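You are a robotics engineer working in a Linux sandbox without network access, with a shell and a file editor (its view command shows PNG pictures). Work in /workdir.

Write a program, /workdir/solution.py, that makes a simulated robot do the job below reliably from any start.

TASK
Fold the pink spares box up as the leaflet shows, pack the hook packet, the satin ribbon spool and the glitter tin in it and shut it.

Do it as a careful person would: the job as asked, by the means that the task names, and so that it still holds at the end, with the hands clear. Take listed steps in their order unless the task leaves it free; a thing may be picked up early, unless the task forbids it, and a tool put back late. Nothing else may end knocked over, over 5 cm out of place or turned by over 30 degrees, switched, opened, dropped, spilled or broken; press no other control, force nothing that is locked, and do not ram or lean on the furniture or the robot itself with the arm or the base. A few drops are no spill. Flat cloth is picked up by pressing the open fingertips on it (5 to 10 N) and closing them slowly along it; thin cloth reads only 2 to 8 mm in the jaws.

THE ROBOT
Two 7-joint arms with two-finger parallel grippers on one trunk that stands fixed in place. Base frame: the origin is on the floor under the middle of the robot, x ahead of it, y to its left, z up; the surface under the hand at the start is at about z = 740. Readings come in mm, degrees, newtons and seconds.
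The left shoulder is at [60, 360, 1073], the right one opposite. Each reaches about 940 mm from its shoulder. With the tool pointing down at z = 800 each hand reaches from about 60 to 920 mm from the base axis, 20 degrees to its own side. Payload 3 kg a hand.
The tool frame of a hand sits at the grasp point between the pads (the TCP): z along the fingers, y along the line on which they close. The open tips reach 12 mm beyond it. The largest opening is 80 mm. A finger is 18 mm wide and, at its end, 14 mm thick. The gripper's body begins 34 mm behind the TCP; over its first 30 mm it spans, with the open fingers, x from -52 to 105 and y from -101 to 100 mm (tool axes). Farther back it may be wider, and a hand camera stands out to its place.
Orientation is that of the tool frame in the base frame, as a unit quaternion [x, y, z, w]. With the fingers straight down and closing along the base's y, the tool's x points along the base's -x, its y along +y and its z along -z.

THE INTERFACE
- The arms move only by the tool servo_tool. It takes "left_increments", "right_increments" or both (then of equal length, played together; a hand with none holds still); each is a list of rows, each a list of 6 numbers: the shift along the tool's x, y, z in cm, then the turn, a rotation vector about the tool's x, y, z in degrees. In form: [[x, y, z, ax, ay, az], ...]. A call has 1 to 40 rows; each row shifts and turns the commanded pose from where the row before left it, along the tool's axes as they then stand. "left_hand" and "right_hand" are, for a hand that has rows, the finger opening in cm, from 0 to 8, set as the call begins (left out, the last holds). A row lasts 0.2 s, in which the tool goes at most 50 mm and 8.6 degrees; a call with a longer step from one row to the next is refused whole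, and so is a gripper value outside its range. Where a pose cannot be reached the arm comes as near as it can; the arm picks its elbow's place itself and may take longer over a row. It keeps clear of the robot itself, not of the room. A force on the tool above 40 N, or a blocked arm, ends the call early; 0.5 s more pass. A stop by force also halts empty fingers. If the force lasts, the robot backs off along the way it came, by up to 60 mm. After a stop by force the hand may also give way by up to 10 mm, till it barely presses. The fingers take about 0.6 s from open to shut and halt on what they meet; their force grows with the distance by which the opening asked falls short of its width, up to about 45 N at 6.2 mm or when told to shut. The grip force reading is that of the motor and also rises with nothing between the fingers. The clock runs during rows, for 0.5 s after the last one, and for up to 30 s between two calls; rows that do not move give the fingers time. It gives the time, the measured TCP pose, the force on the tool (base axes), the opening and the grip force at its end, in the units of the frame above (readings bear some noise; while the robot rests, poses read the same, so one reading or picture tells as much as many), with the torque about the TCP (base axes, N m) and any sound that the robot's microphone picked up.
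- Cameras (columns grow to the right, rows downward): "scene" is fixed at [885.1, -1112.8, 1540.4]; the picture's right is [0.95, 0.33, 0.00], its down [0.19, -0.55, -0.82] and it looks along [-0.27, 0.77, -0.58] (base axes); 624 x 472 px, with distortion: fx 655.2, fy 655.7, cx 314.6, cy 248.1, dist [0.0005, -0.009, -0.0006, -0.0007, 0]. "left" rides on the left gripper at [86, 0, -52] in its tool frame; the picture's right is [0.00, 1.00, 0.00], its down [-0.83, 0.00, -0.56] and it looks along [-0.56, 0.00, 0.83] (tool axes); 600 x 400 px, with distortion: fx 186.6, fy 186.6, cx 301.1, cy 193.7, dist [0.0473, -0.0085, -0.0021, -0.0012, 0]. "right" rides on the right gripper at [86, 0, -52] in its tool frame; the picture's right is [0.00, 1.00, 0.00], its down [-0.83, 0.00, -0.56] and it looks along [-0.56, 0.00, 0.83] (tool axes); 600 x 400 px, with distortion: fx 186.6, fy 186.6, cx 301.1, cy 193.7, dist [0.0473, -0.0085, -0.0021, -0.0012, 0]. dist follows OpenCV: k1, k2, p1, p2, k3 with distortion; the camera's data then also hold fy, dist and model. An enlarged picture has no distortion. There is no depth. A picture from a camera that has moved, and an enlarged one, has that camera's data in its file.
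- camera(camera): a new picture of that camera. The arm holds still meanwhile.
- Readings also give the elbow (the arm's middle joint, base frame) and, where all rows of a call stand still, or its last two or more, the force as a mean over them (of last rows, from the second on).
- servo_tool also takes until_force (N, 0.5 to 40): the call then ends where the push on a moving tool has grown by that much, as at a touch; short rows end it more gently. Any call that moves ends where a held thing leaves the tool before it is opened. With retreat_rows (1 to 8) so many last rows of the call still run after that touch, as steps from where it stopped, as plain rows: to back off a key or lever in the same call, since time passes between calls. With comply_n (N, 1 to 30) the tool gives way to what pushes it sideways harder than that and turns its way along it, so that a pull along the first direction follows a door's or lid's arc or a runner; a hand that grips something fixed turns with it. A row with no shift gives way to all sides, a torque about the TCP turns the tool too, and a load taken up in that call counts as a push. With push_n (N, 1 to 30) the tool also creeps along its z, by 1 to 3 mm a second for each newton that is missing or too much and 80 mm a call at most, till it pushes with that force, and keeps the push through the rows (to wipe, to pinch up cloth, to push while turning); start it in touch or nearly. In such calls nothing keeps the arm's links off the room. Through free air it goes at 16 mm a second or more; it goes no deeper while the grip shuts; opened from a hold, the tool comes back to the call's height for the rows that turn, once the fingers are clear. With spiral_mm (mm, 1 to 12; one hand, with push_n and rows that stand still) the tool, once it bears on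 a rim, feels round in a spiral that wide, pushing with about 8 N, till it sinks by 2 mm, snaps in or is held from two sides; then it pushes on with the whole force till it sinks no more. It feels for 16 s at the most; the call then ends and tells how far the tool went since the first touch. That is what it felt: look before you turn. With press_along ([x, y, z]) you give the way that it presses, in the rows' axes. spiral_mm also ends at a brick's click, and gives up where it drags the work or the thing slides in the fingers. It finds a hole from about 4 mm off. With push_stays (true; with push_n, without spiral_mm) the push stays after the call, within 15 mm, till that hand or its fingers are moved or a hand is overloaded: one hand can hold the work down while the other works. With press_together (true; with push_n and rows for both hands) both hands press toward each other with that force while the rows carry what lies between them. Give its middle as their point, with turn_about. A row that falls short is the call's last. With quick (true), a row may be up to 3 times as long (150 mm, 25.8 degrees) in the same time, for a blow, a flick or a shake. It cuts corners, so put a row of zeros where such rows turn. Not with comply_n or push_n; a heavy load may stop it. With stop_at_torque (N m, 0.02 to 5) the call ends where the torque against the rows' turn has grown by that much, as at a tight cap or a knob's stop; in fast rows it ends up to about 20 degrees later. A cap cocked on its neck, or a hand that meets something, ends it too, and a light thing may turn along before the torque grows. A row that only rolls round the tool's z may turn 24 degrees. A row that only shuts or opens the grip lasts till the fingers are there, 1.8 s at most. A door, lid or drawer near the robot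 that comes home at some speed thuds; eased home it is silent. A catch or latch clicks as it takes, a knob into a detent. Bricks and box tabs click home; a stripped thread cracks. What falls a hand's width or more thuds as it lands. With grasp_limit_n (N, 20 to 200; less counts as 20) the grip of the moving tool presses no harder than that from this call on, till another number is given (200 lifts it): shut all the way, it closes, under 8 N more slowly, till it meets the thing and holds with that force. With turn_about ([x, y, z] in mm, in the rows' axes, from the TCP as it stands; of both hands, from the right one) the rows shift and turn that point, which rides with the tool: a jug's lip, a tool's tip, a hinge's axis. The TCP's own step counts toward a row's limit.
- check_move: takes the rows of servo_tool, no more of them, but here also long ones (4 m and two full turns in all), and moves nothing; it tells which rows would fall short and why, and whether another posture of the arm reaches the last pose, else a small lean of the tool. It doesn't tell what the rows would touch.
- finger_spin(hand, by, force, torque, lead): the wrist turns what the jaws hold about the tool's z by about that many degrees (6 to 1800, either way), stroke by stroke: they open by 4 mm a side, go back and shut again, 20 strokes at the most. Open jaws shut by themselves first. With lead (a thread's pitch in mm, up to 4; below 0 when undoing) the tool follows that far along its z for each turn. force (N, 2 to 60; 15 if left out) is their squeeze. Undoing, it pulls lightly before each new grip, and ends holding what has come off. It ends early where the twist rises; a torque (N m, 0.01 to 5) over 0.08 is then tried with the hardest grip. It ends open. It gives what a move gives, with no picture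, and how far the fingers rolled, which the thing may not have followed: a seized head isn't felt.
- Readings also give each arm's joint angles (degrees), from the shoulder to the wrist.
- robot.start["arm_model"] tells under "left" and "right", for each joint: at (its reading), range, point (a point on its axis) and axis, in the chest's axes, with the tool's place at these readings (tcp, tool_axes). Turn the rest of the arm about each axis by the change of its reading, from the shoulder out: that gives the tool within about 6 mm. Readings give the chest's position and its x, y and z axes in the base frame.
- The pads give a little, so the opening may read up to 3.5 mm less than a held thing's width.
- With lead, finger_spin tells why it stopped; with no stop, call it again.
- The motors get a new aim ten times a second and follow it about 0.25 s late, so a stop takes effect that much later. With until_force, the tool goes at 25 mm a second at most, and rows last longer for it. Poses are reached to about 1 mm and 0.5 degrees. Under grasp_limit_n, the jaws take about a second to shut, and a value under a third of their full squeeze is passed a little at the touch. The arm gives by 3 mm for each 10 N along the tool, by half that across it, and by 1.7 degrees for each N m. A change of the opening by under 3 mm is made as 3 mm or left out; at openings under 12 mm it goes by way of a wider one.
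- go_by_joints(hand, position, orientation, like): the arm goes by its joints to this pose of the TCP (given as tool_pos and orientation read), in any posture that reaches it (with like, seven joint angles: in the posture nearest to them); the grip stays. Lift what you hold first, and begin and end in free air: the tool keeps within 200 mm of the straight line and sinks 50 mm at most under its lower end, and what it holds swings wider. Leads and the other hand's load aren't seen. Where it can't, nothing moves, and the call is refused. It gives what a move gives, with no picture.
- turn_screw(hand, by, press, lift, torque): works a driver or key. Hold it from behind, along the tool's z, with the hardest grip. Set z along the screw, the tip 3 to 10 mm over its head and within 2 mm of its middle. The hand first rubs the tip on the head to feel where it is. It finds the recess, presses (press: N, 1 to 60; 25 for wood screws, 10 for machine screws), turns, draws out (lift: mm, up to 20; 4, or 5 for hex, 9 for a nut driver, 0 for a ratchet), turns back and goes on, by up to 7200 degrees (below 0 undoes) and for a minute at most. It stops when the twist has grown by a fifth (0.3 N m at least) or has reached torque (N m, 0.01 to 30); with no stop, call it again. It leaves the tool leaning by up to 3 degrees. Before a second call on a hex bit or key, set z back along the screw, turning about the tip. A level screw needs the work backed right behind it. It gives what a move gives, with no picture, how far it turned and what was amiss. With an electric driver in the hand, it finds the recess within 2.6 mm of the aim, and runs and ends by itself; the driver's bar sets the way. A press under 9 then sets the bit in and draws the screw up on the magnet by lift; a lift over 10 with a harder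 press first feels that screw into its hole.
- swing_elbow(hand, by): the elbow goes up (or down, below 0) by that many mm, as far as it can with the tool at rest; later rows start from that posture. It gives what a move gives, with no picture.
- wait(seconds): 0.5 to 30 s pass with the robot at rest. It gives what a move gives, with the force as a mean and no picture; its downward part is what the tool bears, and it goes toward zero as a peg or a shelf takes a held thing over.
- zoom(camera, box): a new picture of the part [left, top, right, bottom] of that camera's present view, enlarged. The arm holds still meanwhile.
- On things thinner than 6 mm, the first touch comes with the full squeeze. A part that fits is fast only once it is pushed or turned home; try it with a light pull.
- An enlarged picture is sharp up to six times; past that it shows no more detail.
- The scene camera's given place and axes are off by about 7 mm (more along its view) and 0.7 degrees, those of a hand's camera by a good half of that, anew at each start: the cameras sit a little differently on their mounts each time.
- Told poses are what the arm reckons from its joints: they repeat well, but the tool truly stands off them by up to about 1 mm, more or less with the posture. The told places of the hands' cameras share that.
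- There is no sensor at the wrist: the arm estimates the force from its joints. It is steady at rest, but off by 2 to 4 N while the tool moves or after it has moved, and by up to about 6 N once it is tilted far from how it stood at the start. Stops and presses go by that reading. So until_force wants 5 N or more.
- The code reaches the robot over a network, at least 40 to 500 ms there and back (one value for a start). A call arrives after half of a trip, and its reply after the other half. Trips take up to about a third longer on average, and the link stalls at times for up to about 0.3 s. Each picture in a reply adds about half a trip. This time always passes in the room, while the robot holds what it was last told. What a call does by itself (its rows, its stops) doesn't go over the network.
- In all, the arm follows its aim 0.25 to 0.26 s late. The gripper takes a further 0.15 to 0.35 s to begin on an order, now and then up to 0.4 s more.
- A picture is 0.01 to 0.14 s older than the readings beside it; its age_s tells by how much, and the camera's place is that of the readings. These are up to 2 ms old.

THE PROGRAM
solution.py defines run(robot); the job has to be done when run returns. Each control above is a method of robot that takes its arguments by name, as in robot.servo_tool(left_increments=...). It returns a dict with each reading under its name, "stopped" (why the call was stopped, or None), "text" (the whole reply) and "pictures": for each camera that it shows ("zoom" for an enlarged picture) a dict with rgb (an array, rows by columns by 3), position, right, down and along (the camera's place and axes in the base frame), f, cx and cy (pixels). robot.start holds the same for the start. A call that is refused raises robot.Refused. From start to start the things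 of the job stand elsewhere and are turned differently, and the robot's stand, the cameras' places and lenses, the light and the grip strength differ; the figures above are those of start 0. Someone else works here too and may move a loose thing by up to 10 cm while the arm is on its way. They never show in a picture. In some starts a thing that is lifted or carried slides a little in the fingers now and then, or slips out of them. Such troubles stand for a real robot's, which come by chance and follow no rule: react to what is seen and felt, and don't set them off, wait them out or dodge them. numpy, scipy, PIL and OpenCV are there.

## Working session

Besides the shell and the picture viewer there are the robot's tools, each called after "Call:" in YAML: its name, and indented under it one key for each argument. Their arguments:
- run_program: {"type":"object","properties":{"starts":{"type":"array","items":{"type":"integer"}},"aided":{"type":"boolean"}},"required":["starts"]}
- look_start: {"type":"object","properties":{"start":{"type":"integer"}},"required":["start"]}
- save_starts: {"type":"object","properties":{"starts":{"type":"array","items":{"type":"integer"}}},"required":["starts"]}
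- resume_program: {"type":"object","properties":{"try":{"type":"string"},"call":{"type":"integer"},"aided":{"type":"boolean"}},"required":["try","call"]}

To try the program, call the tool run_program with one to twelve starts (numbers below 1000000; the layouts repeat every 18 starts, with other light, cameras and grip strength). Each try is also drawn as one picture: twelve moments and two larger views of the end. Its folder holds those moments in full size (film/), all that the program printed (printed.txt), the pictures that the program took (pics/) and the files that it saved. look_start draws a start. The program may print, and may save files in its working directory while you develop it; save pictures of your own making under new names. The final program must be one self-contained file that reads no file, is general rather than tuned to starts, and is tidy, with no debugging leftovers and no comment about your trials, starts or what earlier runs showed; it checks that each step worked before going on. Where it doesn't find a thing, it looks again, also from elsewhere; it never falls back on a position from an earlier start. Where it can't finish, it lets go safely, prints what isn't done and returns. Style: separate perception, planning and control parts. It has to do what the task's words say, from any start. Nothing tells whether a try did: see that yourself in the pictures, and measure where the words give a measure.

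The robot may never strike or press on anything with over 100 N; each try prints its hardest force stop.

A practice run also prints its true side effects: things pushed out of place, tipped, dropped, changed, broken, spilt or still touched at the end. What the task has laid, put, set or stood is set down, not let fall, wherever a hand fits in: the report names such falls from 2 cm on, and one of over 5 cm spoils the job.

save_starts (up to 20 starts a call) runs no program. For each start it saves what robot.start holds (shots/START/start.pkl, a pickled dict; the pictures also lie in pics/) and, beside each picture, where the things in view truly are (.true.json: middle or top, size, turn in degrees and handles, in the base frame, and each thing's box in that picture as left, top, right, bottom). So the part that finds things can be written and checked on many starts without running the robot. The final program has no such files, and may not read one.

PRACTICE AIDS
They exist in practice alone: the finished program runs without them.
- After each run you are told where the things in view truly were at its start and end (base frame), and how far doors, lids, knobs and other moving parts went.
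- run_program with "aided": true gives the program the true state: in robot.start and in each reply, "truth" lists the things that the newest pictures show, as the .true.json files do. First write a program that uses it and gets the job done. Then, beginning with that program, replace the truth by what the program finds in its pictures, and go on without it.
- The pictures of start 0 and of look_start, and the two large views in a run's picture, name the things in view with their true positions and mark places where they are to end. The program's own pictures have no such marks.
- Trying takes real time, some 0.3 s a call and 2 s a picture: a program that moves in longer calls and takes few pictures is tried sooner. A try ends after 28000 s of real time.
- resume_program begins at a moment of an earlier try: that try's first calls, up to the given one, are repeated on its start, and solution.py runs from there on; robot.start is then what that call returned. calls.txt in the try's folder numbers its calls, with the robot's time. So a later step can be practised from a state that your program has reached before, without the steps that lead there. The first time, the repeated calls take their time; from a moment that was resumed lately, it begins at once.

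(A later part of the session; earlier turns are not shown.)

Call:
run_program:
  starts: [54,58,60,62,65,66,68,69,70,64]
  aided: true

```text
start 54: the program ran to its end; ended at 1060 s after 555 calls; force stops 3, the hardest at 40 N; side effects: none; picture: runs/070_start54/film.png
truly, at the start (base frame, mm): pink spares box middle [589.0, -237.0, 741.0], turned 27.0 degrees; hook packet middle [780.0, -160.0, 749.0], turned -41.0 degrees; pink spares box inside top [588.0, -236.0, 743.0], turned 27.0 degrees; satin ribbon spool middle [588.0, 87.0, 749.0], turned -36.0 degrees; glitter tin middle [691.0, -58.0, 749.0], turned -53.0 degrees; pink spares box left side middle [489.0, -288.0, 741.0], turned to -0.0 degrees (shut 90.0, open 0.0); pink spares box left back ear middle [448.0, -206.0, 741.0], turned to 0.0 degrees (shut 90.0, open 0.0); pink spares box left front ear middle [530.0, -370.0, 741.0], turned to -0.0 degrees (shut 90.0, open 0.0); pink spares box lid flap middle [471.0, -4.0, 741.0], turned to 0.0 degrees (shut 90.0, open 0.0); pink spares box left lid wing middle [417.0, -120.0, 741.0], turned to 0.0 degrees (shut 90.0, open 0.0); pink spares box back wall middle [547.0, -155.0, 741.0], turned to -0.0 degrees (shut 90.0, open 0.0); pink spares box lid middle [508.0, -77.0, 741.0], turned to -0.0 degrees (shut 90.0, open 0.0); pink spares box right lid wing middle [597.0, -29.0, 741.0], turned to 0.0 degrees (shut 90.0, open 0.0); pink spares box front wall middle [630.0, -320.0, 741.0], turned to -0.0 degrees (shut 90.0, open 0.0); pink spares box wall top middle [643.0, -346.0, 741.0], turned to -0.0 degrees (shut 90.0, open 0.0); box leaflet middle [763.0, 119.0, 873.0], turned -43.0 degrees
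truly, at the end (base frame, mm): pink spares box middle [560.0, -207.0, 741.0], turned 24.0 degrees; pink spares box inside top [559.0, -205.0, 743.0], turned 24.0 degrees; pink spares box left lid wing middle [483.0, -237.0, 774.0], turned to 89.4 degrees (shut 90.0, open 0.0); pink spares box left side middle [481.0, -242.0, 767.0], turned to 89.2 degrees (shut 90.0, open 0.0); pink spares box wall top middle [586.0, -265.0, 793.0], turned to 87.4 degrees (shut 90.0, open 0.0); pink spares box left front ear middle [533.0, -288.0, 767.0], turned to 89.6 degrees (shut 90.0, open 0.0); pink spares box lid middle [557.0, -200.0, 793.0], turned to 92.1 degrees (shut 90.0, open 0.0); pink spares box left back ear middle [481.0, -173.0, 767.0], turned to 89.4 degrees (shut 90.0, open 0.0); pink spares box lid flap middle [583.0, -257.0, 772.0], turned to 87.5 degrees (shut 90.0, open 0.0); pink spares box inner wall middle [584.0, -261.0, 768.0], turned to 91.8 degrees (shut 90.0, open 0.0); pink spares box front wall middle [587.0, -268.0, 767.0], turned to 89.4 degrees (shut 90.0, open 0.0); pink spares box back wall middle [532.0, -145.0, 767.0], turned to 87.5 degrees (shut 90.0, open 0.0); pink spares box right side middle [639.0, -171.0, 767.0], turned to 89.2 degrees (shut 90.0, open 0.0); orange reel cap middle [700.0, -439.0, 749.0], turned 45.0 degrees
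truly, parts that move: pink spares box left side turns from 90 (shut) to 0 (open) degrees: -0 at the start, -0 to 156.5 on the way, 89.2 at the end; pink spares box left back ear turns from 90 (shut) to 0 (open) degrees: 0 at the start, -56.3 to 145.2 on the way, 89.4 at the end; pink spares box left front ear turns from 90 (shut) to 0 (open) degrees: -0 at the start, -64.1 to 147.8 on the way, 89.6 at the end; pink spares box lid flap turns from 90 (shut) to 0 (open) degrees: 0 at the start, 0 to 106.7 on the way, 87.5 at the end; pink spares box left lid wing turns from 90 (shut) to 0 (open) degrees: 0 at the start, 0 to 156 on the way, 89.4 at the end; pink spares box back wall turns from 90 (shut) to 0 (open) degrees: -0 at the start, -3.3 to 87.5 on the way, 87.5 at the end; pink spares box lid turns from 90 (shut) to 0 (open) degrees: -0 at the start, -0.2 to 92.1 on the way, 92.1 at the end; pink spares box right lid wing turns from 90 (shut) to 0 (open) degrees: 0 at the start, 0 to 154.1 on the way, 88.8 at the end

start 58: the program ran to its end; ended at 1132 s after 575 calls; force stops 0; side effects: none; picture: runs/070_start58/film.png
truly, at the start (base frame, mm): pink spares box middle [534.0, -218.0, 741.0], turned 30.0 degrees; hook packet middle [748.0, -220.0, 749.0], turned -76.0 degrees; pink spares box inside top [533.0, -217.0, 743.0], turned 30.0 degrees; satin ribbon spool middle [588.0, -6.0, 749.0], turned 125.0 degrees; glitter tin middle [697.0, -106.0, 749.0], turned -21.0 degrees; box leaflet middle [795.0, 31.0, 873.0], turned -45.0 degrees; pink spares box left front ear middle [484.0, -355.0, 741.0], turned to -0.0 degrees (shut 90.0, open 0.0); pink spares box right back ear middle [584.0, -82.0, 741.0], turned to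 0.0 degrees (shut 90.0, open 0.0); pink spares box right lid wing middle [529.0, -10.0, 741.0], turned to 0.0 degrees (shut 90.0, open 0.0); pink spares box wall top middle [595.0, -323.0, 741.0], turned to -0.0 degrees (shut 90.0, open 0.0); pink spares box inner wall middle [609.0, -347.0, 741.0], turned to -0.0 degrees (shut 90.0, open 0.0); pink spares box left side middle [437.0, -275.0, 741.0], turned to -0.0 degrees (shut 90.0, open 0.0); pink spares box front wall middle [580.0, -298.0, 741.0], turned to -0.0 degrees (shut 90.0, open 0.0); pink spares box right side middle [631.0, -162.0, 741.0], turned to -0.0 degrees (shut 90.0, open 0.0); pink spares box left back ear middle [391.0, -195.0, 741.0], turned to 0.0 degrees (shut 90.0, open 0.0); pink spares box lid middle [444.0, -63.0, 741.0], turned to -0.0 degrees (shut 90.0, open 0.0)
truly, at the end (base frame, mm): pink spares box middle [567.0, -198.0, 741.0], turned 30.0 degrees; pink spares box inside top [567.0, -197.0, 743.0], turned 30.0 degrees; pink spares box left lid wing middle [494.0, -236.0, 774.0], turned to 88.7 degrees (shut 90.0, open 0.0); pink spares box left side middle [492.0, -241.0, 767.0], turned to 89.3 degrees (shut 90.0, open 0.0); pink spares box left front ear middle [549.0, -282.0, 767.0], turned to 89.6 degrees (shut 90.0, open 0.0); pink spares box wall top middle [599.0, -254.0, 793.0], turned to 87.4 degrees (shut 90.0, open 0.0); pink spares box lid middle [564.0, -192.0, 792.0], turned to 92.5 degrees (shut 90.0, open 0.0); pink spares box left back ear middle [485.0, -172.0, 767.0], turned to 89.4 degrees (shut 90.0, open 0.0); pink spares box lid flap middle [595.0, -246.0, 771.0], turned to 87.2 degrees (shut 90.0, open 0.0); pink spares box inner wall middle [597.0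, -250.0, 768.0], turned to 91.8 degrees (shut 90.0, open 0.0); pink spares box front wall middle [600.0, -257.0, 767.0], turned to 89.4 degrees (shut 90.0, open 0.0); pink spares box back wall middle [534.0, -140.0, 767.0], turned to 87.5 degrees (shut 90.0, open 0.0); pink spares box right side middle [643.0, -156.0, 767.0], turned to 89.3 degrees (shut 90.0, open 0.0)
truly, parts that move: pink spares box left front ear turns from 90 (shut) to 0 (open) degrees: -0 at the start, -55 to 147.3 on the way, 89.6 at the end; pink spares box right back ear turns from 90 (shut) to 0 (open) degrees: 0 at the start, -57 to 141.3 on the way, 89.5 at the end; pink spares box right lid wing turns from 90 (shut) to 0 (open) degrees: 0 at the start, 0 to 155.8 on the way, 89.8 at the end; pink spares box wall top turns from 90 (shut) to 0 (open) degrees: -0 at the start, -0 to 92.2 on the way, 87.4 at the end; pink spares box inner wall turns from 90 (shut) to 0 (open) degrees: -0 at the start, -0 to 139.8 on the way, 91.8 at the end; pink spares box left side turns from 90 (shut) to 0 (open) degrees: -0 at the start, -0 to 156.1 on the way, 89.3 at the end; pink spares box front wall turns from 90 (shut) to 0 (open) degrees: -0 at the start, -0.2 to 90.6 on the way, 89.4 at the end; pink spares box right side turns from 90 (shut) to 0 (open) degrees: -0 at the start, -0 to 156.3 on the way, 89.3 at the end

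start 60: the program ran to its end; ended at 1100 s after 565 calls; force stops 2, the hardest at 40 N; side effects: none; picture: runs/070_start60/film.png
truly, at the start (base frame, mm): pink spares box middle [585.0, -196.0, 741.0], turned 70.0 degrees; hook packet middle [818.0, -153.0, 749.0], turned -144.0 degrees; pink spares box inside top [583.0, -195.0, 743.0], turned 70.0 degrees; satin ribbon spool middle [575.0, 57.0, 749.0], turned -163.0 degrees; glitter tin middle [711.0, -16.0, 749.0], turned 64.0 degrees; pink spares box left back ear middle [460.0, -269.0, 741.0], turned to 0.0 degrees (shut 90.0, open 0.0); pink spares box left lid wing middle [379.0, -227.0, 741.0], turned to 0.0 degrees (shut 90.0, open 0.0); pink spares box left side middle [546.0, -301.0, 741.0], turned to -0.0 degrees (shut 90.0, open 0.0); pink spares box back wall middle [499.0, -164.0, 741.0], turned to -0.0 degrees (shut 90.0, open 0.0); pink spares box lid middle [417.0, -133.0, 741.0], turned to -0.0 degrees (shut 90.0, open 0.0); pink spares box right lid wing middle [449.0, -38.0, 741.0], turned to 0.0 degrees (shut 90.0, open 0.0); pink spares box left front ear middle [633.0, -333.0, 741.0], turned to -0.0 degrees (shut 90.0, open 0.0); pink spares box lid flap middle [340.0, -105.0, 741.0], turned to 0.0 degrees (shut 90.0, open 0.0); pink spares box right back ear middle [538.0, -59.0, 741.0], turned to 0.0 degrees (shut 90.0, open 0.0); pink spares box front wall middle [672.0, -228.0, 741.0], turned to -0.0 degrees (shut 90.0, open 0.0); pink spares box wall top middle [699.0, -238.0, 741.0], turned to -0.0 degrees (shut 90.0, open 0.0)
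truly, at the end (base frame, mm): pink spares box middle [591.0, -167.0, 741.0], turned 65.0 degrees; pink spares box inside top [589.0, -167.0, 743.0], turned 65.0 degrees; pink spares box left lid wing middle [553.0, -240.0, 774.0], turned to 89.1 degrees (shut 90.0, open 0.0); pink spares box left side middle [555.0, -246.0, 767.0], turned to 89.2 degrees (shut 90.0, open 0.0); pink spares box lid middle [584.0, -164.0, 793.0], turned to 92.4 degrees (shut 90.0, open 0.0); pink spares box back wall middle [529.0, -139.0, 767.0], turned to 87.5 degrees (shut 90.0, open 0.0); pink spares box wall top middle [649.0, -194.0, 793.0], turned to 87.5 degrees (shut 90.0, open 0.0); pink spares box lid flap middle [641.0, -190.0, 772.0], turned to 87.3 degrees (shut 90.0, open 0.0); pink spares box inner wall middle [645.0, -192.0, 768.0], turned to 91.7 degrees (shut 90.0, open 0.0); pink spares box front wall middle [652.0, -195.0, 767.0], turned to 89.4 degrees (shut 90.0, open 0.0); pink spares box right back ear middle [557.0, -88.0, 767.0], turned to 89.4 degrees (shut 90.0, open 0.0); pink spares box right lid wing middle [621.0, -91.0, 774.0], turned to 88.8 degrees (shut 90.0, open 0.0); pink spares box right front ear middle [672.0, -141.0, 767.0], turned to 89.6 degrees (shut 90.0, open 0.0); pink spares box right side middle [627.0, -88.0, 767.0], turned to 89.2 degrees (shut 90.0, open 0.0); orange reel cap middle [700.0, -439.0, 749.0], turned 45.0 degrees
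truly, parts that move: pink spares box left back ear turns from 90 (shut) to 0 (open) degrees: 0 at the start, -63.8 to 144.3 on the way, 89.4 at the end; pink spares box left lid wing turns from 90 (shut) to 0 (open) degrees: 0 at the start, 0 to 154.1 on the way, 89.1 at the end; pink spares box left side turns from 90 (shut) to 0 (open) degrees: -0 at the start, -0 to 156.4 on the way, 89.2 at the end; pink spares box back wall turns from 90 (shut) to 0 (open) degrees: -0 at the start, -3.7 to 87.5 on the way, 87.5 at the end; pink spares box lid turns from 90 (shut) to 0 (open) degrees: -0 at the start, -0.3 to 92.4 on the way, 92.4 at the end; pink spares box right lid wing turns from 90 (shut) to 0 (open) degrees: 0 at the start, 0 to 153.4 on the way, 88.8 at the end; pink spares box left front ear turns from 90 (shut) to 0 (open) degrees: -0 at the start, -55.6 to 147 on the way, 89.6 at the end; pink spares box lid flap turns from 90 (shut) to 0 (open) degrees: 0 at the start, 0 to 105.9 on the way, 87.3 at the end

start 62: the program ran to its end; ended at 1038 s after 558 calls; force stops 1, the hardest at 40 N; side effects: none; picture: runs/070_start62/film.png
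truly, at the start (base frame, mm): pink spares box middle [607.0, -263.0, 741.0], turned 60.0 degrees; hook packet middle [849.0, -236.0, 749.0], turned -31.0 degrees; pink spares box inside top [605.0, -263.0, 743.0], turned 60.0 degrees; satin ribbon spool middle [697.0, -89.0, 749.0], turned 65.0 degrees; glitter tin middle [767.0, -152.0, 749.0], turned -45.0 degrees; pink spares box left back ear middle [471.0, -313.0, 741.0], turned to 0.0 degrees (shut 90.0, open 0.0); pink spares box left lid wing middle [398.0, -258.0, 741.0], turned to 0.0 degrees (shut 90.0, open 0.0); pink spares box left side middle [550.0, -360.0, 741.0], turned to -0.0 degrees (shut 90.0, open 0.0); pink spares box back wall middle [527.0, -217.0, 741.0], turned to -0.0 degrees (shut 90.0, open 0.0); pink spares box lid middle [452.0, -173.0, 741.0], turned to -0.0 degrees (shut 90.0, open 0.0); pink spares box right lid wing middle [501.0, -84.0, 741.0], turned to 0.0 degrees (shut 90.0, open 0.0); pink spares box right back ear middle [584.0, -120.0, 741.0], turned to 0.0 degrees (shut 90.0, open 0.0); box leaflet middle [799.0, 17.0, 873.0], turned -44.0 degrees; pink spares box lid flap middle [381.0, -131.0, 741.0], turned to 0.0 degrees (shut 90.0, open 0.0); pink spares box left front ear middle [630.0, -407.0, 741.0], turned to -0.0 degrees (shut 90.0, open 0.0); pink spares box right side middle [664.0, -167.0, 741.0], turned to -0.0 degrees (shut 90.0, open 0.0)
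truly, at the end (base frame, mm): pink spares box middle [599.0, -140.0, 741.0], turned 59.0 degrees; pink spares box inside top [598.0, -140.0, 743.0], turned 59.0 degrees; pink spares box left lid wing middle [554.0, -209.0, 774.0], turned to 89.3 degrees (shut 90.0, open 0.0); pink spares box left side middle [555.0, -215.0, 767.0], turned to 89.6 degrees (shut 90.0, open 0.0); pink spares box lid middle [593.0, -137.0, 792.0], turned to 92.5 degrees (shut 90.0, open 0.0); pink spares box wall top middle [654.0, -173.0, 793.0], turned to 87.2 degrees (shut 90.0, open 0.0); pink spares box back wall middle [541.0, -106.0, 767.0], turned to 87.5 degrees (shut 90.0, open 0.0); pink spares box lid flap middle [647.0, -168.0, 771.0], turned to 87.1 degrees (shut 90.0, open 0.0); pink spares box inner wall middle [650.0, -171.0, 768.0], turned to 92.0 degrees (shut 90.0, open 0.0); pink spares box front wall middle [657.0, -174.0, 767.0], turned to 89.4 degrees (shut 90.0, open 0.0); pink spares box right back ear middle [574.0, -58.0, 767.0], turned to 89.5 degrees (shut 90.0, open 0.0); pink spares box right lid wing middle [637.0, -67.0, 774.0], turned to 89.1 degrees (shut 90.0, open 0.0); pink spares box right front ear middle [683.0, -123.0, 767.0], turned to 89.6 degrees (shut 90.0, open 0.0); pink spares box right side middle [643.0, -66.0, 767.0], turned to 89.2 degrees (shut 90.0, open 0.0)
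truly, parts that move: pink spares box left back ear turns from 90 (shut) to 0 (open) degrees: 0 at the start, -57.7 to 146.1 on the way, 89.4 at the end; pink spares box left lid wing turns from 90 (shut) to 0 (open) degrees: 0 at the start, 0 to 154.7 on the way, 89.3 at the end; pink spares box left side turns from 90 (shut) to 0 (open) degrees: -0 at the start, -0 to 156.1 on the way, 89.6 at the end; pink spares box back wall turns from 90 (shut) to 0 (open) degrees: -0 at the start, -3.6 to 88 on the way, 87.5 at the end; pink spares box lid turns from 90 (shut) to 0 (open) degrees: -0 at the start, -0.5 to 92.5 on the way, 92.5 at the end; pink spares box right lid wing turns from 90 (shut) to 0 (open) degrees: 0 at the start, 0 to 154.2 on the way, 89.1 at the end; pink spares box right back ear turns from 90 (shut) to 0 (open) degrees: 0 at the start, -54 to 141.8 on the way, 89.5 at the end; pink spares box lid flap turns from 90 (shut) to 0 (open) degrees: 0 at the start, 0 to 103.7 on the way, 87.1 at the end

start 65: the program ran to its end; ended at 1107 s after 549 calls; force stops 2, the hardest at 40 N; side effects: none; picture: runs/070_start65/film.png
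truly, at the start (base frame, mm): pink spares box middle [656.0, -163.0, 741.0], turned 38.0 degrees; hook packet middle [830.0, -40.0, 749.0], turned 38.0 degrees; pink spares box inside top [655.0, -162.0, 743.0], turned 38.0 degrees; satin ribbon spool middle [747.0, 46.0, 749.0], turned 81.0 degrees; glitter tin middle [901.0, -94.0, 749.0], turned -113.0 degrees; pink spares box left side middle [568.0, -233.0, 741.0], turned to -0.0 degrees (shut 90.0, open 0.0); pink spares box left front ear middle [626.0, -305.0, 741.0], turned to -0.0 degrees (shut 90.0, open 0.0); box leaflet middle [865.0, 172.0, 873.0], turned -45.0 degrees; pink spares box left back ear middle [511.0, -161.0, 741.0], turned to 0.0 degrees (shut 90.0, open 0.0); pink spares box right lid wing middle [622.0, 43.0, 741.0], turned to 0.0 degrees (shut 90.0, open 0.0); pink spares box front wall middle [713.0, -235.0, 741.0], turned to -0.0 degrees (shut 90.0, open 0.0); pink spares box wall top middle [731.0, -258.0, 741.0], turned to -0.0 degrees (shut 90.0, open 0.0); pink spares box inner wall middle [749.0, -280.0, 741.0], turned to -0.0 degrees (shut 90.0, open 0.0); pink spares box back wall middle [599.0, -91.0, 741.0], turned to -0.0 degrees (shut 90.0, open 0.0); pink spares box lid flap middle [493.0, 42.0, 741.0], turned to 0.0 degrees (shut 90.0, open 0.0); pink spares box left lid wing middle [464.0, -83.0, 741.0], turned to 0.0 degrees (shut 90.0, open 0.0)
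truly, at the end (base frame, mm): pink spares box inside top [652.0, -88.0, 743.0], turned 37.0 degrees; pink spares box left lid wing middle [584.0, -135.0, 772.0], turned to 89.1 degrees (shut 90.0, open 0.0); pink spares box left side middle [584.0, -141.0, 767.0], turned to 89.6 degrees (shut 90.0, open 0.0); pink spares box left front ear middle [645.0, -174.0, 767.0], turned to 89.6 degrees (shut 90.0, open 0.0); pink spares box left back ear middle [568.0, -74.0, 767.0], turned to 89.4 degrees (shut 90.0, open 0.0); pink spares box wall top middle [691.0, -139.0, 793.0], turned to 87.9 degrees (shut 90.0, open 0.0); pink spares box lid middle [648.0, -83.0, 791.0], turned to 93.7 degrees (shut 90.0, open 0.0); pink spares box lid flap middle [686.0, -133.0, 769.0], turned to 86.0 degrees (shut 90.0, open 0.0); pink spares box inner wall middle [689.0, -136.0, 768.0], turned to 91.3 degrees (shut 90.0, open 0.0); pink spares box front wall middle [693.0, -142.0, 767.0], turned to 89.4 degrees (shut 90.0, open 0.0)
truly, parts that move: pink spares box left side turns from 90 (shut) to 0 (open) degrees: -0 at the start, -0.1 to 156.3 on the way, 89.6 at the end; pink spares box left front ear turns from 90 (shut) to 0 (open) degrees: -0 at the start, -56.3 to 146.8 on the way, 89.6 at the end; pink spares box left back ear turns from 90 (shut) to 0 (open) degrees: 0 at the start, -58 to 146.1 on the way, 89.4 at the end; pink spares box right lid wing turns from 90 (shut) to 0 (open) degrees: 0 at the start, 0 to 156.5 on the way, 90.6 at the end; pink spares box front wall turns from 90 (shut) to 0 (open) degrees: -0 at the start, -0.1 to 90.6 on the way, 89.4 at the end; pink spares box wall top turns from 90 (shut) to 0 (open) degrees: -0 at the start, -0 to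 93.1 on the way, 87.9 at the end; pink spares box inner wall turns from 90 (shut) to 0 (open) degrees: -0 at the start, -0 to 136.4 on the way, 91.3 at the end; pink spares box back wall turns from 90 (shut) to 0 (open) degrees: -0 at the start, -4.1 to 87.6 on the way, 87.6 at the end

start 66: the program ran to its end; ended at 1546 s after 683 calls; force stops 2, the hardest at 40 N; side effects: none; picture: runs/070_start66/film.png
truly, at the start (base frame, mm): pink spares box middle [577.0, -263.0, 741.0], turned 79.0 degrees; hook packet middle [820.0, -224.0, 749.0], turned 51.0 degrees; pink spares box inside top [575.0, -263.0, 743.0], turned 79.0 degrees; satin ribbon spool middle [582.0, -18.0, 749.0], turned -137.0 degrees; glitter tin middle [704.0, -90.0, 749.0], turned -34.0 degrees; pink spares box left back ear middle [464.0, -354.0, 741.0], turned to 0.0 degrees (shut 90.0, open 0.0); pink spares box left lid wing middle [378.0, -326.0, 741.0], turned to 0.0 degrees (shut 90.0, open 0.0); pink spares box left side middle [554.0, -373.0, 741.0], turned to -0.0 degrees (shut 90.0, open 0.0); pink spares box right back ear middle [509.0, -135.0, 741.0], turned to 0.0 degrees (shut 90.0, open 0.0); pink spares box right lid wing middle [418.0, -128.0, 741.0], turned to 0.0 degrees (shut 90.0, open 0.0); pink spares box back wall middle [486.0, -245.0, 741.0], turned to -0.0 degrees (shut 90.0, open 0.0); pink spares box lid middle [401.0, -227.0, 741.0], turned to -0.0 degrees (shut 90.0, open 0.0); pink spares box left front ear middle [645.0, -391.0, 741.0], turned to -0.0 degrees (shut 90.0, open 0.0); pink spares box right side middle [599.0, -153.0, 741.0], turned to -0.0 degrees (shut 90.0, open 0.0); pink spares box lid flap middle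 [320.0, -211.0, 741.0], turned to 0.0 degrees (shut 90.0, open 0.0); box leaflet middle [805.0, 17.0, 873.0], turned -46.0 degrees
truly, at the end (base frame, mm): pink spares box left lid wing middle [587.0, -251.0, 774.0], turned to 89.5 degrees (shut 90.0, open 0.0); pink spares box left side middle [590.0, -257.0, 767.0], turned to 89.2 degrees (shut 90.0, open 0.0); pink spares box lid middle [607.0, -171.0, 793.0], turned to 91.9 degrees (shut 90.0, open 0.0); pink spares box back wall middle [549.0, -155.0, 767.0], turned to 87.5 degrees (shut 90.0, open 0.0); pink spares box left front ear middle [659.0, -246.0, 767.0], turned to 89.6 degrees (shut 90.0, open 0.0); pink spares box wall top middle [675.0, -191.0, 793.0], turned to 88.4 degrees (shut 90.0, open 0.0); pink spares box right back ear middle [569.0, -100.0, 767.0], turned to 89.4 degrees (shut 90.0, open 0.0); pink spares box lid flap middle [667.0, -188.0, 773.0], turned to 87.7 degrees (shut 90.0, open 0.0); pink spares box inner wall middle [671.0, -190.0, 768.0], turned to 90.8 degrees (shut 90.0, open 0.0); pink spares box front wall middle [678.0, -192.0, 767.0], turned to 89.4 degrees (shut 90.0, open 0.0); pink spares box right lid wing middle [633.0, -93.0, 774.0], turned to 89.7 degrees (shut 90.0, open 0.0); pink spares box right side middle [638.0, -90.0, 767.0], turned to 89.5 degrees (shut 90.0, open 0.0)
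truly, parts that move: pink spares box left back ear turns from 90 (shut) to 0 (open) degrees: 0 at the start, -62.9 to 143.7 on the way, 89.4 at the end; pink spares box left lid wing turns from 90 (shut) to 0 (open) degrees: 0 at the start, 0 to 155.4 on the way, 89.5 at the end; pink spares box left side turns from 90 (shut) to 0 (open) degrees: -0 at the start, -0 to 156.2 on the way, 89.2 at the end; pink spares box right back ear turns from 90 (shut) to 0 (open) degrees: 0 at the start, -58.5 to 142.1 on the way, 89.4 at the end; pink spares box right lid wing turns from 90 (shut) to 0 (open) degrees: 0 at the start, 0 to 154.9 on the way, 89.7 at the end; pink spares box back wall turns from 90 (shut) to 0 (open) degrees: -0 at the start, -3.6 to 87.5 on the way, 87.5 at the end; pink spares box lid turns from 90 (shut) to 0 (open) degrees: -0 at the start, -0.3 to 91.9 on the way, 91.9 at the end; pink spares box left front ear turns from 90 (shut) to 0 (open) degrees: -0 at the start, -55.4 to 146.4 on the way, 89.6 at the end

start 68: the program ran to its end; ended at 1309 s after 576 calls; force stops 3, the hardest at 40 N; side effects: none; picture: runs/070_start68/film.png
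truly, at the start (base frame, mm): pink spares box middle [461.0, -176.0, 741.0], turned -146.0 degrees; hook packet middle [780.0, -233.0, 749.0], turned 151.0 degrees; pink spares box inside top [462.0, -177.0, 743.0], turned -146.0 degrees; satin ribbon spool middle [636.0, -33.0, 749.0], turned 144.0 degrees; glitter tin middle [749.0, -149.0, 749.0], turned -91.0 degrees; pink spares box lid middle [562.0, -324.0, 741.0], turned to -0.0 degrees (shut 90.0, open 0.0); pink spares box lid flap middle [608.0, -393.0, 741.0], turned to 0.0 degrees (shut 90.0, open 0.0); pink spares box right lid wing middle [480.0, -384.0, 741.0], turned to 0.0 degrees (shut 90.0, open 0.0); pink spares box left lid wing middle [647.0, -270.0, 741.0], turned to 0.0 degrees (shut 90.0, open 0.0); pink spares box back wall middle [513.0, -252.0, 741.0], turned to -0.0 degrees (shut 90.0, open 0.0); orange reel cap middle [665.0, -474.0, 749.0], turned 45.0 degrees; teal bobbin middle [707.0, -431.0, 746.0], turned 45.0 degrees; pink spares box right back ear middle [420.0, -315.0, 741.0], turned to 0.0 degrees (shut 90.0, open 0.0); pink spares box left back ear middle [605.0, -189.0, 741.0], turned to 0.0 degrees (shut 90.0, open 0.0); pink spares box left front ear middle [502.0, -37.0, 741.0], turned to -0.0 degrees (shut 90.0, open 0.0); reel holder middle [757.0, -361.0, 783.0], turned -45.0 degrees
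truly, at the end (base frame, mm): pink spares box middle [492.0, -200.0, 741.0], turned -168.0 degrees; hook packet middle [780.0, -233.0, 749.0], turned 151.0 degrees; pink spares box inside top [493.0, -201.0, 743.0], turned -168.0 degrees; satin ribbon spool middle [636.0, -33.0, 749.0], turned 144.0 degrees; glitter tin middle [749.0, -149.0, 749.0], turned -91.0 degrees; pink spares box right back ear middle [412.0, -307.0, 767.0], turned to -28.7 degrees (shut 90.0, open 0.0); pink spares box right side middle [407.0, -218.0, 767.0], turned to 88.5 degrees (shut 90.0, open 0.0); pink spares box back wall middle [512.0, -290.0, 741.0], turned to 0.0 degrees (shut 90.0, open 0.0); pink spares box right lid wing middle [432.0, -399.0, 742.0], turned to 0.4 degrees (shut 90.0, open 0.0); pink spares box right front ear middle [421.0, -147.0, 768.0], turned to 83.0 degrees (shut 90.0, open 0.0); pink spares box lid middle [530.0, -375.0, 742.0], turned to 0.0 degrees (shut 90.0, open 0.0); pink spares box left back ear middle [609.0, -264.0, 767.0], turned to -29.2 degrees (shut 90.0, open 0.0); pink spares box left side middle [577.0, -181.0, 767.0], turned to 89.0 degrees (shut 90.0, open 0.0); pink spares box left front ear middle [535.0, -122.0, 768.0], turned to 82.2 degrees (shut 90.0, open 0.0); pink spares box lid flap middle [548.0, -455.0, 742.0], turned to 0.2 degrees (shut 90.0, open 0.0); pink spares box left lid wing middle [630.0, -356.0, 742.0], turned to 0.5 degrees (shut 90.0, open 0.0)
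truly, parts that move: pink spares box lid turns from 90 (shut) to 0 (open) degrees: -0 at the start, -0.1 to 0.2 on the way, 0 at the end; pink spares box lid flap turns from 90 (shut) to 0 (open) degrees: 0 at the start, 0 to 0.2 on the way, 0.2 at the end; pink spares box right lid wing turns from 90 (shut) to 0 (open) degrees: 0 at the start, 0 to 0.4 on the way, 0.4 at the end; pink spares box left lid wing turns from 90 (shut) to 0 (open) degrees: 0 at the start, 0 to 0.5 on the way, 0.5 at the end; pink spares box back wall turns from 90 (shut) to 0 (open) degrees: -0 at the start, -0.1 to 0.6 on the way, 0 at the end; pink spares box right back ear turns from 90 (shut) to 0 (open) degrees: 0 at the start, -57.3 to 0 on the way, -28.7 at the end; pink spares box left back ear turns from 90 (shut) to 0 (open) degrees: 0 at the start, -57.6 to 0.1 on the way, -29.2 at the end; pink spares box left front ear turns from 90 (shut) to 0 (open) degrees: -0 at the start, -58.1 to 142.9 on the way, 82.2 at the end
unfinished could not fold the inner wall over

start 69: the program ran to its end; ended at 1098 s after 577 calls; force stops 2, the hardest at 40 N; side effects: none; picture: runs/070_start69/film.png
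truly, at the start (base frame, mm): pink spares box middle [591.0, -201.0, 741.0], turned 70.0 degrees; hook packet middle [794.0, -109.0, 749.0], turned -37.0 degrees; pink spares box inside top [590.0, -200.0, 743.0], turned 70.0 degrees; satin ribbon spool middle [623.0, 26.0, 749.0], turned 12.0 degrees; glitter tin middle [697.0, -11.0, 749.0], turned -34.0 degrees; pink spares box right lid wing middle [454.0, -44.0, 741.0], turned to 0.0 degrees (shut 90.0, open 0.0); pink spares box left back ear middle [467.0, -275.0, 741.0], turned to 0.0 degrees (shut 90.0, open 0.0); pink spares box left side middle [553.0, -306.0, 741.0], turned to -0.0 degrees (shut 90.0, open 0.0); pink spares box lid flap middle [345.0, -112.0, 741.0], turned to 0.0 degrees (shut 90.0, open 0.0); pink spares box right back ear middle [543.0, -64.0, 741.0], turned to 0.0 degrees (shut 90.0, open 0.0); pink spares box left lid wing middle [386.0, -234.0, 741.0], turned to 0.0 degrees (shut 90.0, open 0.0); pink spares box lid middle [423.0, -140.0, 741.0], turned to -0.0 degrees (shut 90.0, open 0.0); pink spares box back wall middle [505.0, -169.0, 741.0], turned to -0.0 degrees (shut 90.0, open 0.0); pink spares box left front ear middle [640.0, -337.0, 741.0], turned to -0.0 degrees (shut 90.0, open 0.0); pink spares box front wall middle [678.0, -232.0, 741.0], turned to -0.0 degrees (shut 90.0, open 0.0); pink spares box right side middle [629.0, -95.0, 741.0], turned to -0.0 degrees (shut 90.0, open 0.0)
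truly, at the end (base frame, mm): pink spares box middle [627.0, -151.0, 741.0], turned 67.0 degrees; pink spares box left lid wing middle [591.0, -225.0, 774.0], turned to 89.3 degrees (shut 90.0, open 0.0); pink spares box left side middle [593.0, -231.0, 767.0], turned to 89.2 degrees (shut 90.0, open 0.0); pink spares box lid middle [621.0, -148.0, 793.0], turned to 91.9 degrees (shut 90.0, open 0.0); pink spares box back wall middle [565.0, -124.0, 767.0], turned to 87.5 degrees (shut 90.0, open 0.0); pink spares box wall top middle [686.0, -176.0, 793.0], turned to 85.8 degrees (shut 90.0, open 0.0); pink spares box lid flap middle [678.0, -173.0, 773.0], turned to 87.7 degrees (shut 90.0, open 0.0); pink spares box inner wall middle [682.0, -175.0, 768.0], turned to 93.4 degrees (shut 90.0, open 0.0); pink spares box right back ear middle [592.0, -72.0, 767.0], turned to 89.4 degrees (shut 90.0, open 0.0); pink spares box front wall middle [689.0, -177.0, 767.0], turned to 89.4 degrees (shut 90.0, open 0.0); pink spares box right lid wing middle [656.0, -74.0, 774.0], turned to 89.0 degrees (shut 90.0, open 0.0); orange reel cap middle [700.0, -438.0, 749.0], turned 45.0 degrees
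truly, parts that move: pink spares box right lid wing turns from 90 (shut) to 0 (open) degrees: 0 at the start, 0 to 154.6 on the way, 89 at the end; pink spares box left back ear turns from 90 (shut) to 0 (open) degrees: 0 at the start, -62.8 to 145.2 on the way, 89.4 at the end; pink spares box left side turns from 90 (shut) to 0 (open) degrees: -0 at the start, -0 to 156.1 on the way, 89.2 at the end; pink spares box lid flap turns from 90 (shut) to 0 (open) degrees: 0 at the start, 0 to 103.7 on the way, 87.7 at the end; pink spares box right back ear turns from 90 (shut) to 0 (open) degrees: 0 at the start, -57.9 to 141 on the way, 89.4 at the end; pink spares box left lid wing turns from 90 (shut) to 0 (open) degrees: 0 at the start, 0 to 154.9 on the way, 89.3 at the end; pink spares box lid turns from 90 (shut) to 0 (open) degrees: -0 at the start, -0.3 to 91.9 on the way, 91.9 at the end; pink spares box back wall turns from 90 (shut) to 0 (open) degrees: -0 at the start, -3.8 to 87.5 on the way, 87.5 at the end

start 70: the program ran to its end; ended at 1085 s after 560 calls; force stops 1, the hardest at 40 N; side effects: none; picture: runs/070_start70/film.png
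truly, at the start (base frame, mm): pink spares box middle [641.0, -159.0, 741.0], turned 38.0 degrees; hook packet middle [920.0, -186.0, 749.0], turned -121.0 degrees; pink spares box inside top [640.0, -158.0, 743.0], turned 38.0 degrees; satin ribbon spool middle [776.0, -9.0, 749.0], turned -44.0 degrees; glitter tin middle [826.0, -74.0, 749.0], turned 60.0 degrees; pink spares box left front ear middle [610.0, -302.0, 741.0], turned to -0.0 degrees (shut 90.0, open 0.0); pink spares box left side middle [553.0, -229.0, 741.0], turned to -0.0 degrees (shut 90.0, open 0.0); pink spares box left back ear middle [496.0, -157.0, 741.0], turned to 0.0 degrees (shut 90.0, open 0.0); pink spares box lid flap middle [478.0, 46.0, 741.0], turned to -0.0 degrees (shut 90.0, open 0.0); pink spares box right lid wing middle [607.0, 46.0, 741.0], turned to 0.0 degrees (shut 90.0, open 0.0); pink spares box front wall middle [698.0, -232.0, 741.0], turned to -0.0 degrees (shut 90.0, open 0.0); pink spares box wall top middle [716.0, -254.0, 741.0], turned to -0.0 degrees (shut 90.0, open 0.0); pink spares box inner wall middle [734.0, -277.0, 741.0], turned to -0.0 degrees (shut 90.0, open 0.0); pink spares box lid middle [529.0, -19.0, 741.0], turned to -0.0 degrees (shut 90.0, open 0.0); pink spares box right back ear middle [671.0, -18.0, 741.0], turned to 0.0 degrees (shut 90.0, open 0.0); pink spares box left lid wing middle [448.0, -79.0, 741.0], turned to 0.0 degrees (shut 90.0, open 0.0)
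truly, at the end (base frame, mm): pink spares box middle [639.0, -121.0, 741.0], turned 36.0 degrees; pink spares box inside top [638.0, -119.0, 743.0], turned 36.0 degrees; pink spares box left lid wing middle [570.0, -165.0, 773.0], turned to 89.4 degrees (shut 90.0, open 0.0); pink spares box left side middle [569.0, -171.0, 767.0], turned to 89.4 degrees (shut 90.0, open 0.0); pink spares box left front ear middle [629.0, -206.0, 767.0], turned to 89.6 degrees (shut 90.0, open 0.0); pink spares box left back ear middle [555.0, -103.0, 767.0], turned to 89.4 degrees (shut 90.0, open 0.0); pink spares box wall top middle [676.0, -172.0, 793.0], turned to 86.1 degrees (shut 90.0, open 0.0); pink spares box lid middle [635.0, -115.0, 792.0], turned to 93.3 degrees (shut 90.0, open 0.0); pink spares box lid flap middle [671.0, -166.0, 770.0], turned to 86.4 degrees (shut 90.0, open 0.0); pink spares box inner wall middle [674.0, -169.0, 768.0], turned to 93.1 degrees (shut 90.0, open 0.0); pink spares box front wall middle [678.0, -175.0, 767.0], turned to 89.4 degrees (shut 90.0, open 0.0); pink spares box back wall middle [600.0, -66.0, 767.0], turned to 87.6 degrees (shut 90.0, open 0.0)
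truly, parts that move: pink spares box left front ear turns from 90 (shut) to 0 (open) degrees: -0 at the start, -57.6 to 146.8 on the way, 89.6 at the end; pink spares box left side turns from 90 (shut) to 0 (open) degrees: -0 at the start, -0 to 156.3 on the way, 89.4 at the end; pink spares box left back ear turns from 90 (shut) to 0 (open) degrees: 0 at the start, -56.7 to 145.2 on the way, 89.4 at the end; pink spares box lid flap turns from 90 (shut) to 0 (open) degrees: -0 at the start, -0 to 103.3 on the way, 86.4 at the end; pink spares box right lid wing turns from 90 (shut) to 0 (open) degrees: 0 at the start, 0 to 155.4 on the way, 89.5 at the end; pink spares box front wall turns from 90 (shut) to 0 (open) degrees: -0 at the start, -0.2 to 90.6 on the way, 89.4 at the end; pink spares box wall top turns from 90 (shut) to 0 (open) degrees: -0 at the start, -0 to 91.8 on the way, 86.1 at the end; pink spares box inner wall turns from 90 (shut) to 0 (open) degrees: -0 at the start, -0 to 140.3 on the way, 93.1 at the end

start 64: the program ran to its end; ended at 1210 s after 633 calls; force stops 1, the hardest at 40 N; side effects: none; picture: runs/070_start64/film.png
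truly, at the start (base frame, mm): pink spares box middle [592.0, -163.0, 741.0], turned 76.0 degrees; hook packet middle [810.0, -267.0, 749.0], turned 3.0 degrees; pink spares box inside top [591.0, -163.0, 743.0], turned 76.0 degrees; satin ribbon spool middle [715.0, -19.0, 749.0], turned 47.0 degrees; glitter tin middle [766.0, -81.0, 749.0], turned -78.0 degrees; pink spares box left side middle [565.0, -272.0, 741.0], turned to -0.0 degrees (shut 90.0, open 0.0); pink spares box left front ear middle [654.0, -295.0, 741.0], turned to -0.0 degrees (shut 90.0, open 0.0); pink spares box left back ear middle [476.0, -249.0, 741.0], turned to 0.0 degrees (shut 90.0, open 0.0); pink spares box front wall middle [682.0, -186.0, 741.0], turned to -0.0 degrees (shut 90.0, open 0.0); pink spares box wall top middle [710.0, -193.0, 741.0], turned to -0.0 degrees (shut 90.0, open 0.0); pink spares box back wall middle [503.0, -140.0, 741.0], turned to -0.0 degrees (shut 90.0, open 0.0); pink spares box left lid wing middle [391.0, -216.0, 741.0], turned to 0.0 degrees (shut 90.0, open 0.0); pink spares box inner wall middle [737.0, -200.0, 741.0], turned to -0.0 degrees (shut 90.0, open 0.0); orange reel cap middle [771.0, -509.0, 749.0], turned 45.0 degrees; pink spares box lid middle [419.0, -119.0, 741.0], turned to -0.0 degrees (shut 90.0, open 0.0); pink spares box right back ear middle [531.0, -32.0, 741.0], turned to 0.0 degrees (shut 90.0, open 0.0)
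truly, at the end (base frame, mm): pink spares box middle [602.0, -216.0, 741.0], turned 74.0 degrees; pink spares box left lid wing middle [574.0, -294.0, 772.0], turned to 89.4 degrees (shut 90.0, open 0.0); pink spares box lid middle [595.0, -214.0, 791.0], turned to 93.4 degrees (shut 90.0, open 0.0); pink spares box left side middle [577.0, -299.0, 767.0], turned to 89.4 degrees (shut 90.0, open 0.0); pink spares box back wall middle [537.0, -197.0, 767.0], turned to 87.6 degrees (shut 90.0, open 0.0); pink spares box wall top middle [663.0, -234.0, 793.0], turned to 86.1 degrees (shut 90.0, open 0.0); pink spares box lid flap middle [655.0, -232.0, 769.0], turned to 86.3 degrees (shut 90.0, open 0.0); pink spares box inner wall middle [659.0, -233.0, 768.0], turned to 93.1 degrees (shut 90.0, open 0.0); pink spares box front wall middle [666.0, -235.0, 767.0], turned to 89.4 degrees (shut 90.0, open 0.0); pink spares box right lid wing middle [621.0, -136.0, 772.0], turned to 90.4 degrees (shut 90.0, open 0.0); pink spares box right side middle [626.0, -133.0, 767.0], turned to 89.4 degrees (shut 90.0, open 0.0); pink spares box right front ear middle [679.0, -179.0, 767.0], turned to 89.6 degrees (shut 90.0, open 0.0)
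truly, parts that move: pink spares box left side turns from 90 (shut) to 0 (open) degrees: -0 at the start, -0 to 156.3 on the way, 89.4 at the end; pink spares box left front ear turns from 90 (shut) to 0 (open) degrees: -0 at the start, -55.8 to 146.9 on the way, 89.6 at the end; pink spares box left back ear turns from 90 (shut) to 0 (open) degrees: 0 at the start, -63.5 to 146.3 on the way, 89.5 at the end; pink spares box front wall turns from 90 (shut) to 0 (open) degrees: -0 at the start, -0.1 to 90.6 on the way, 89.4 at the end; pink spares box wall top turns from 90 (shut) to 0 (open) degrees: -0 at the start, -0.5 to 91.4 on the way, 86.1 at the end; pink spares box back wall turns from 90 (shut) to 0 (open) degrees: -0 at the start, -4.6 to 88.6 on the way, 87.6 at the end; pink spares box left lid wing turns from 90 (shut) to 0 (open) degrees: 0 at the start, 0 to 154.8 on the way, 89.4 at the end; pink spares box inner wall turns from 90 (shut) to 0 (open) degrees: -0 at the start, -0 to 139.3 on the way, 93.1 at the end
```

```bash
cd /workdir; sed -n '/FRONT EAR- IN/,$p' runs/070_start68/log.txt | cut -c1-150
```

```text
#181 396s TURN THE FRONT EAR- IN
#190 427s   ok l cost 2 hold [0 154] [0 10 -3]
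#192 427s   see lr moved 1 off 1.4 sup 0.86 fe- 84/83
#192 427s FOLD THE INNER WALL OVER
#213 471s ! l left hand out of reach, approa:row 1 (row 1: the arm would meet the other arm; short by 4.0 mm and 2.0 degrees)
#214 472s ! l left hand out of reach, approa:row 1 (row 1: the arm would meet the other arm; short by 8.0 mm and 0.0 degrees)
#214 472s   FAILED l cost 4 hold [52 104] [10 -0 0]
#216 472s   see lr moved 8 off 1.6 sup 0.81 inner 51/53 top 5/9 front 2/-0
#233 512s   REVIEW off 1.3 sup 0.92 inner 51/nan top -19/-0 front 1/0
#233 512s FOLD THE INNER WALL OVER
#248 549s   FAILED l cost 1 hold [59 104] [-10 0 -2]
#250 549s   see lr moved 0 off 1.8 sup 0.87 inner 44/26 top -20/0 front 2/-0
#267 585s   REVIEW off 1.5 sup 0.92 inner 45/26 top -20/0 front 2/-0
#267 585s FOLD THE INNER WALL OVER
#282 623s   FAILED l cost 4 hold [0 104] [-10 0 0]
#284 623s   see lr moved 0 off 1.0 sup 0.86 inner 43/26 top -20/0 front 3/0
#301 661s   REVIEW off 1.5 sup 0.91 inner 43/26 top -20/0 front 3/0
#301 661s MOVE [0 0] -20 8s
#312 699s   ok l cost 0
#313 699s   see l moved 35 off 0.7 sup 0.85 top -20/0 inner 44/26
#326 726s   REVIEW off 1.5 sup 0.91
#326 726s FOLD THE INNER WALL OVER
#342 755s ! l stopped in row 5 (right hand): F at 40 N 
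#345 760s   FAILED l cost 14 hold [-59 104] [-10 0 2]
#347 760s   see lr moved 2 off 1.7 sup 0.84 inner 42/26 top -20/0 front 3/0
#364 798s   REVIEW off 1.4 sup 0.92 inner 42/26 top -20/0 front 3/0
#364 798s MOVE [0 0] -40 27s
#375 852s   ok l cost 0
#376 852s   see l moved 59 off 1.0 sup 0.88 top -20/0 inner 42/26
#389 879s   REVIEW off 1.6 sup 0.92
#389 879s FOLD THE INNER WALL OVER
#404 913s   FAILED l cost 14 hold [-59 104] [10 -0 -2]
#406 913s   see lr moved 1 off 1.1 sup 0.86 inner 42/26 top -19/0 front 3/0
#423 951s   REVIEW off 1.2 sup 0.91 inner 42/26 top -19/0 front 2/0
#423 951s FOLD THE INNER WALL OVER
#438 991s   FAILED l cost 16 hold [7 104] [10 -0 2]
#440 991s   see lr moved 1 off 2.3 sup 0.82 inner 42/26 top -19/0 front 3/-0
#457 1030s   REVIEW off 1.6 sup 0.91 inner 43/26 top -19/0 front 2/-0
#457 1030s MOVE [0 0] -20 14s
#468 1071s   ok l cost 0
#469 1071s   see l moved 34 off 1.0 sup 0.85 top -18/0 inner 43/26
#481 1096s   REVIEW off 1.7 sup 0.92
#481 1096s FOLD THE INNER WALL OVER
#497 1126s   FAILED l cost 15 hold [-45 104] [-10 0 -2]
#499 1126s   see lr moved 1 off 0.8 sup 0.89 inner 42/26 top -18/0 front 2/0
#516 1164s   REVIEW off 1.5 sup 0.92 inner 42/26 top -18/0 front 2/0
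#516 1164s MOVE [0 0] -20 14s
#527 1207s   ok l cost 0
#528 1207s   see l moved 33 off 0.6 sup 0.84 top -17/0 inner 43/26
#540 1232s   REVIEW off 1.5 sup 0.93
#540 1232s FOLD THE INNER WALL OVER
#554 1258s   FAILED l cost 25 hold [45 104] [-10 0 2]
#556 1258s   see lr moved 1 off 1.4 sup 0.88 inner 41/26 top -18/0 front 3/1
#573 1295s   REVIEW off 1.6 sup 0.92 inner 42/26 top -18/0 front 3/1
#573 1295s UNFINISHED could not fold the inner wall over
#576 1309s end real 2094
```

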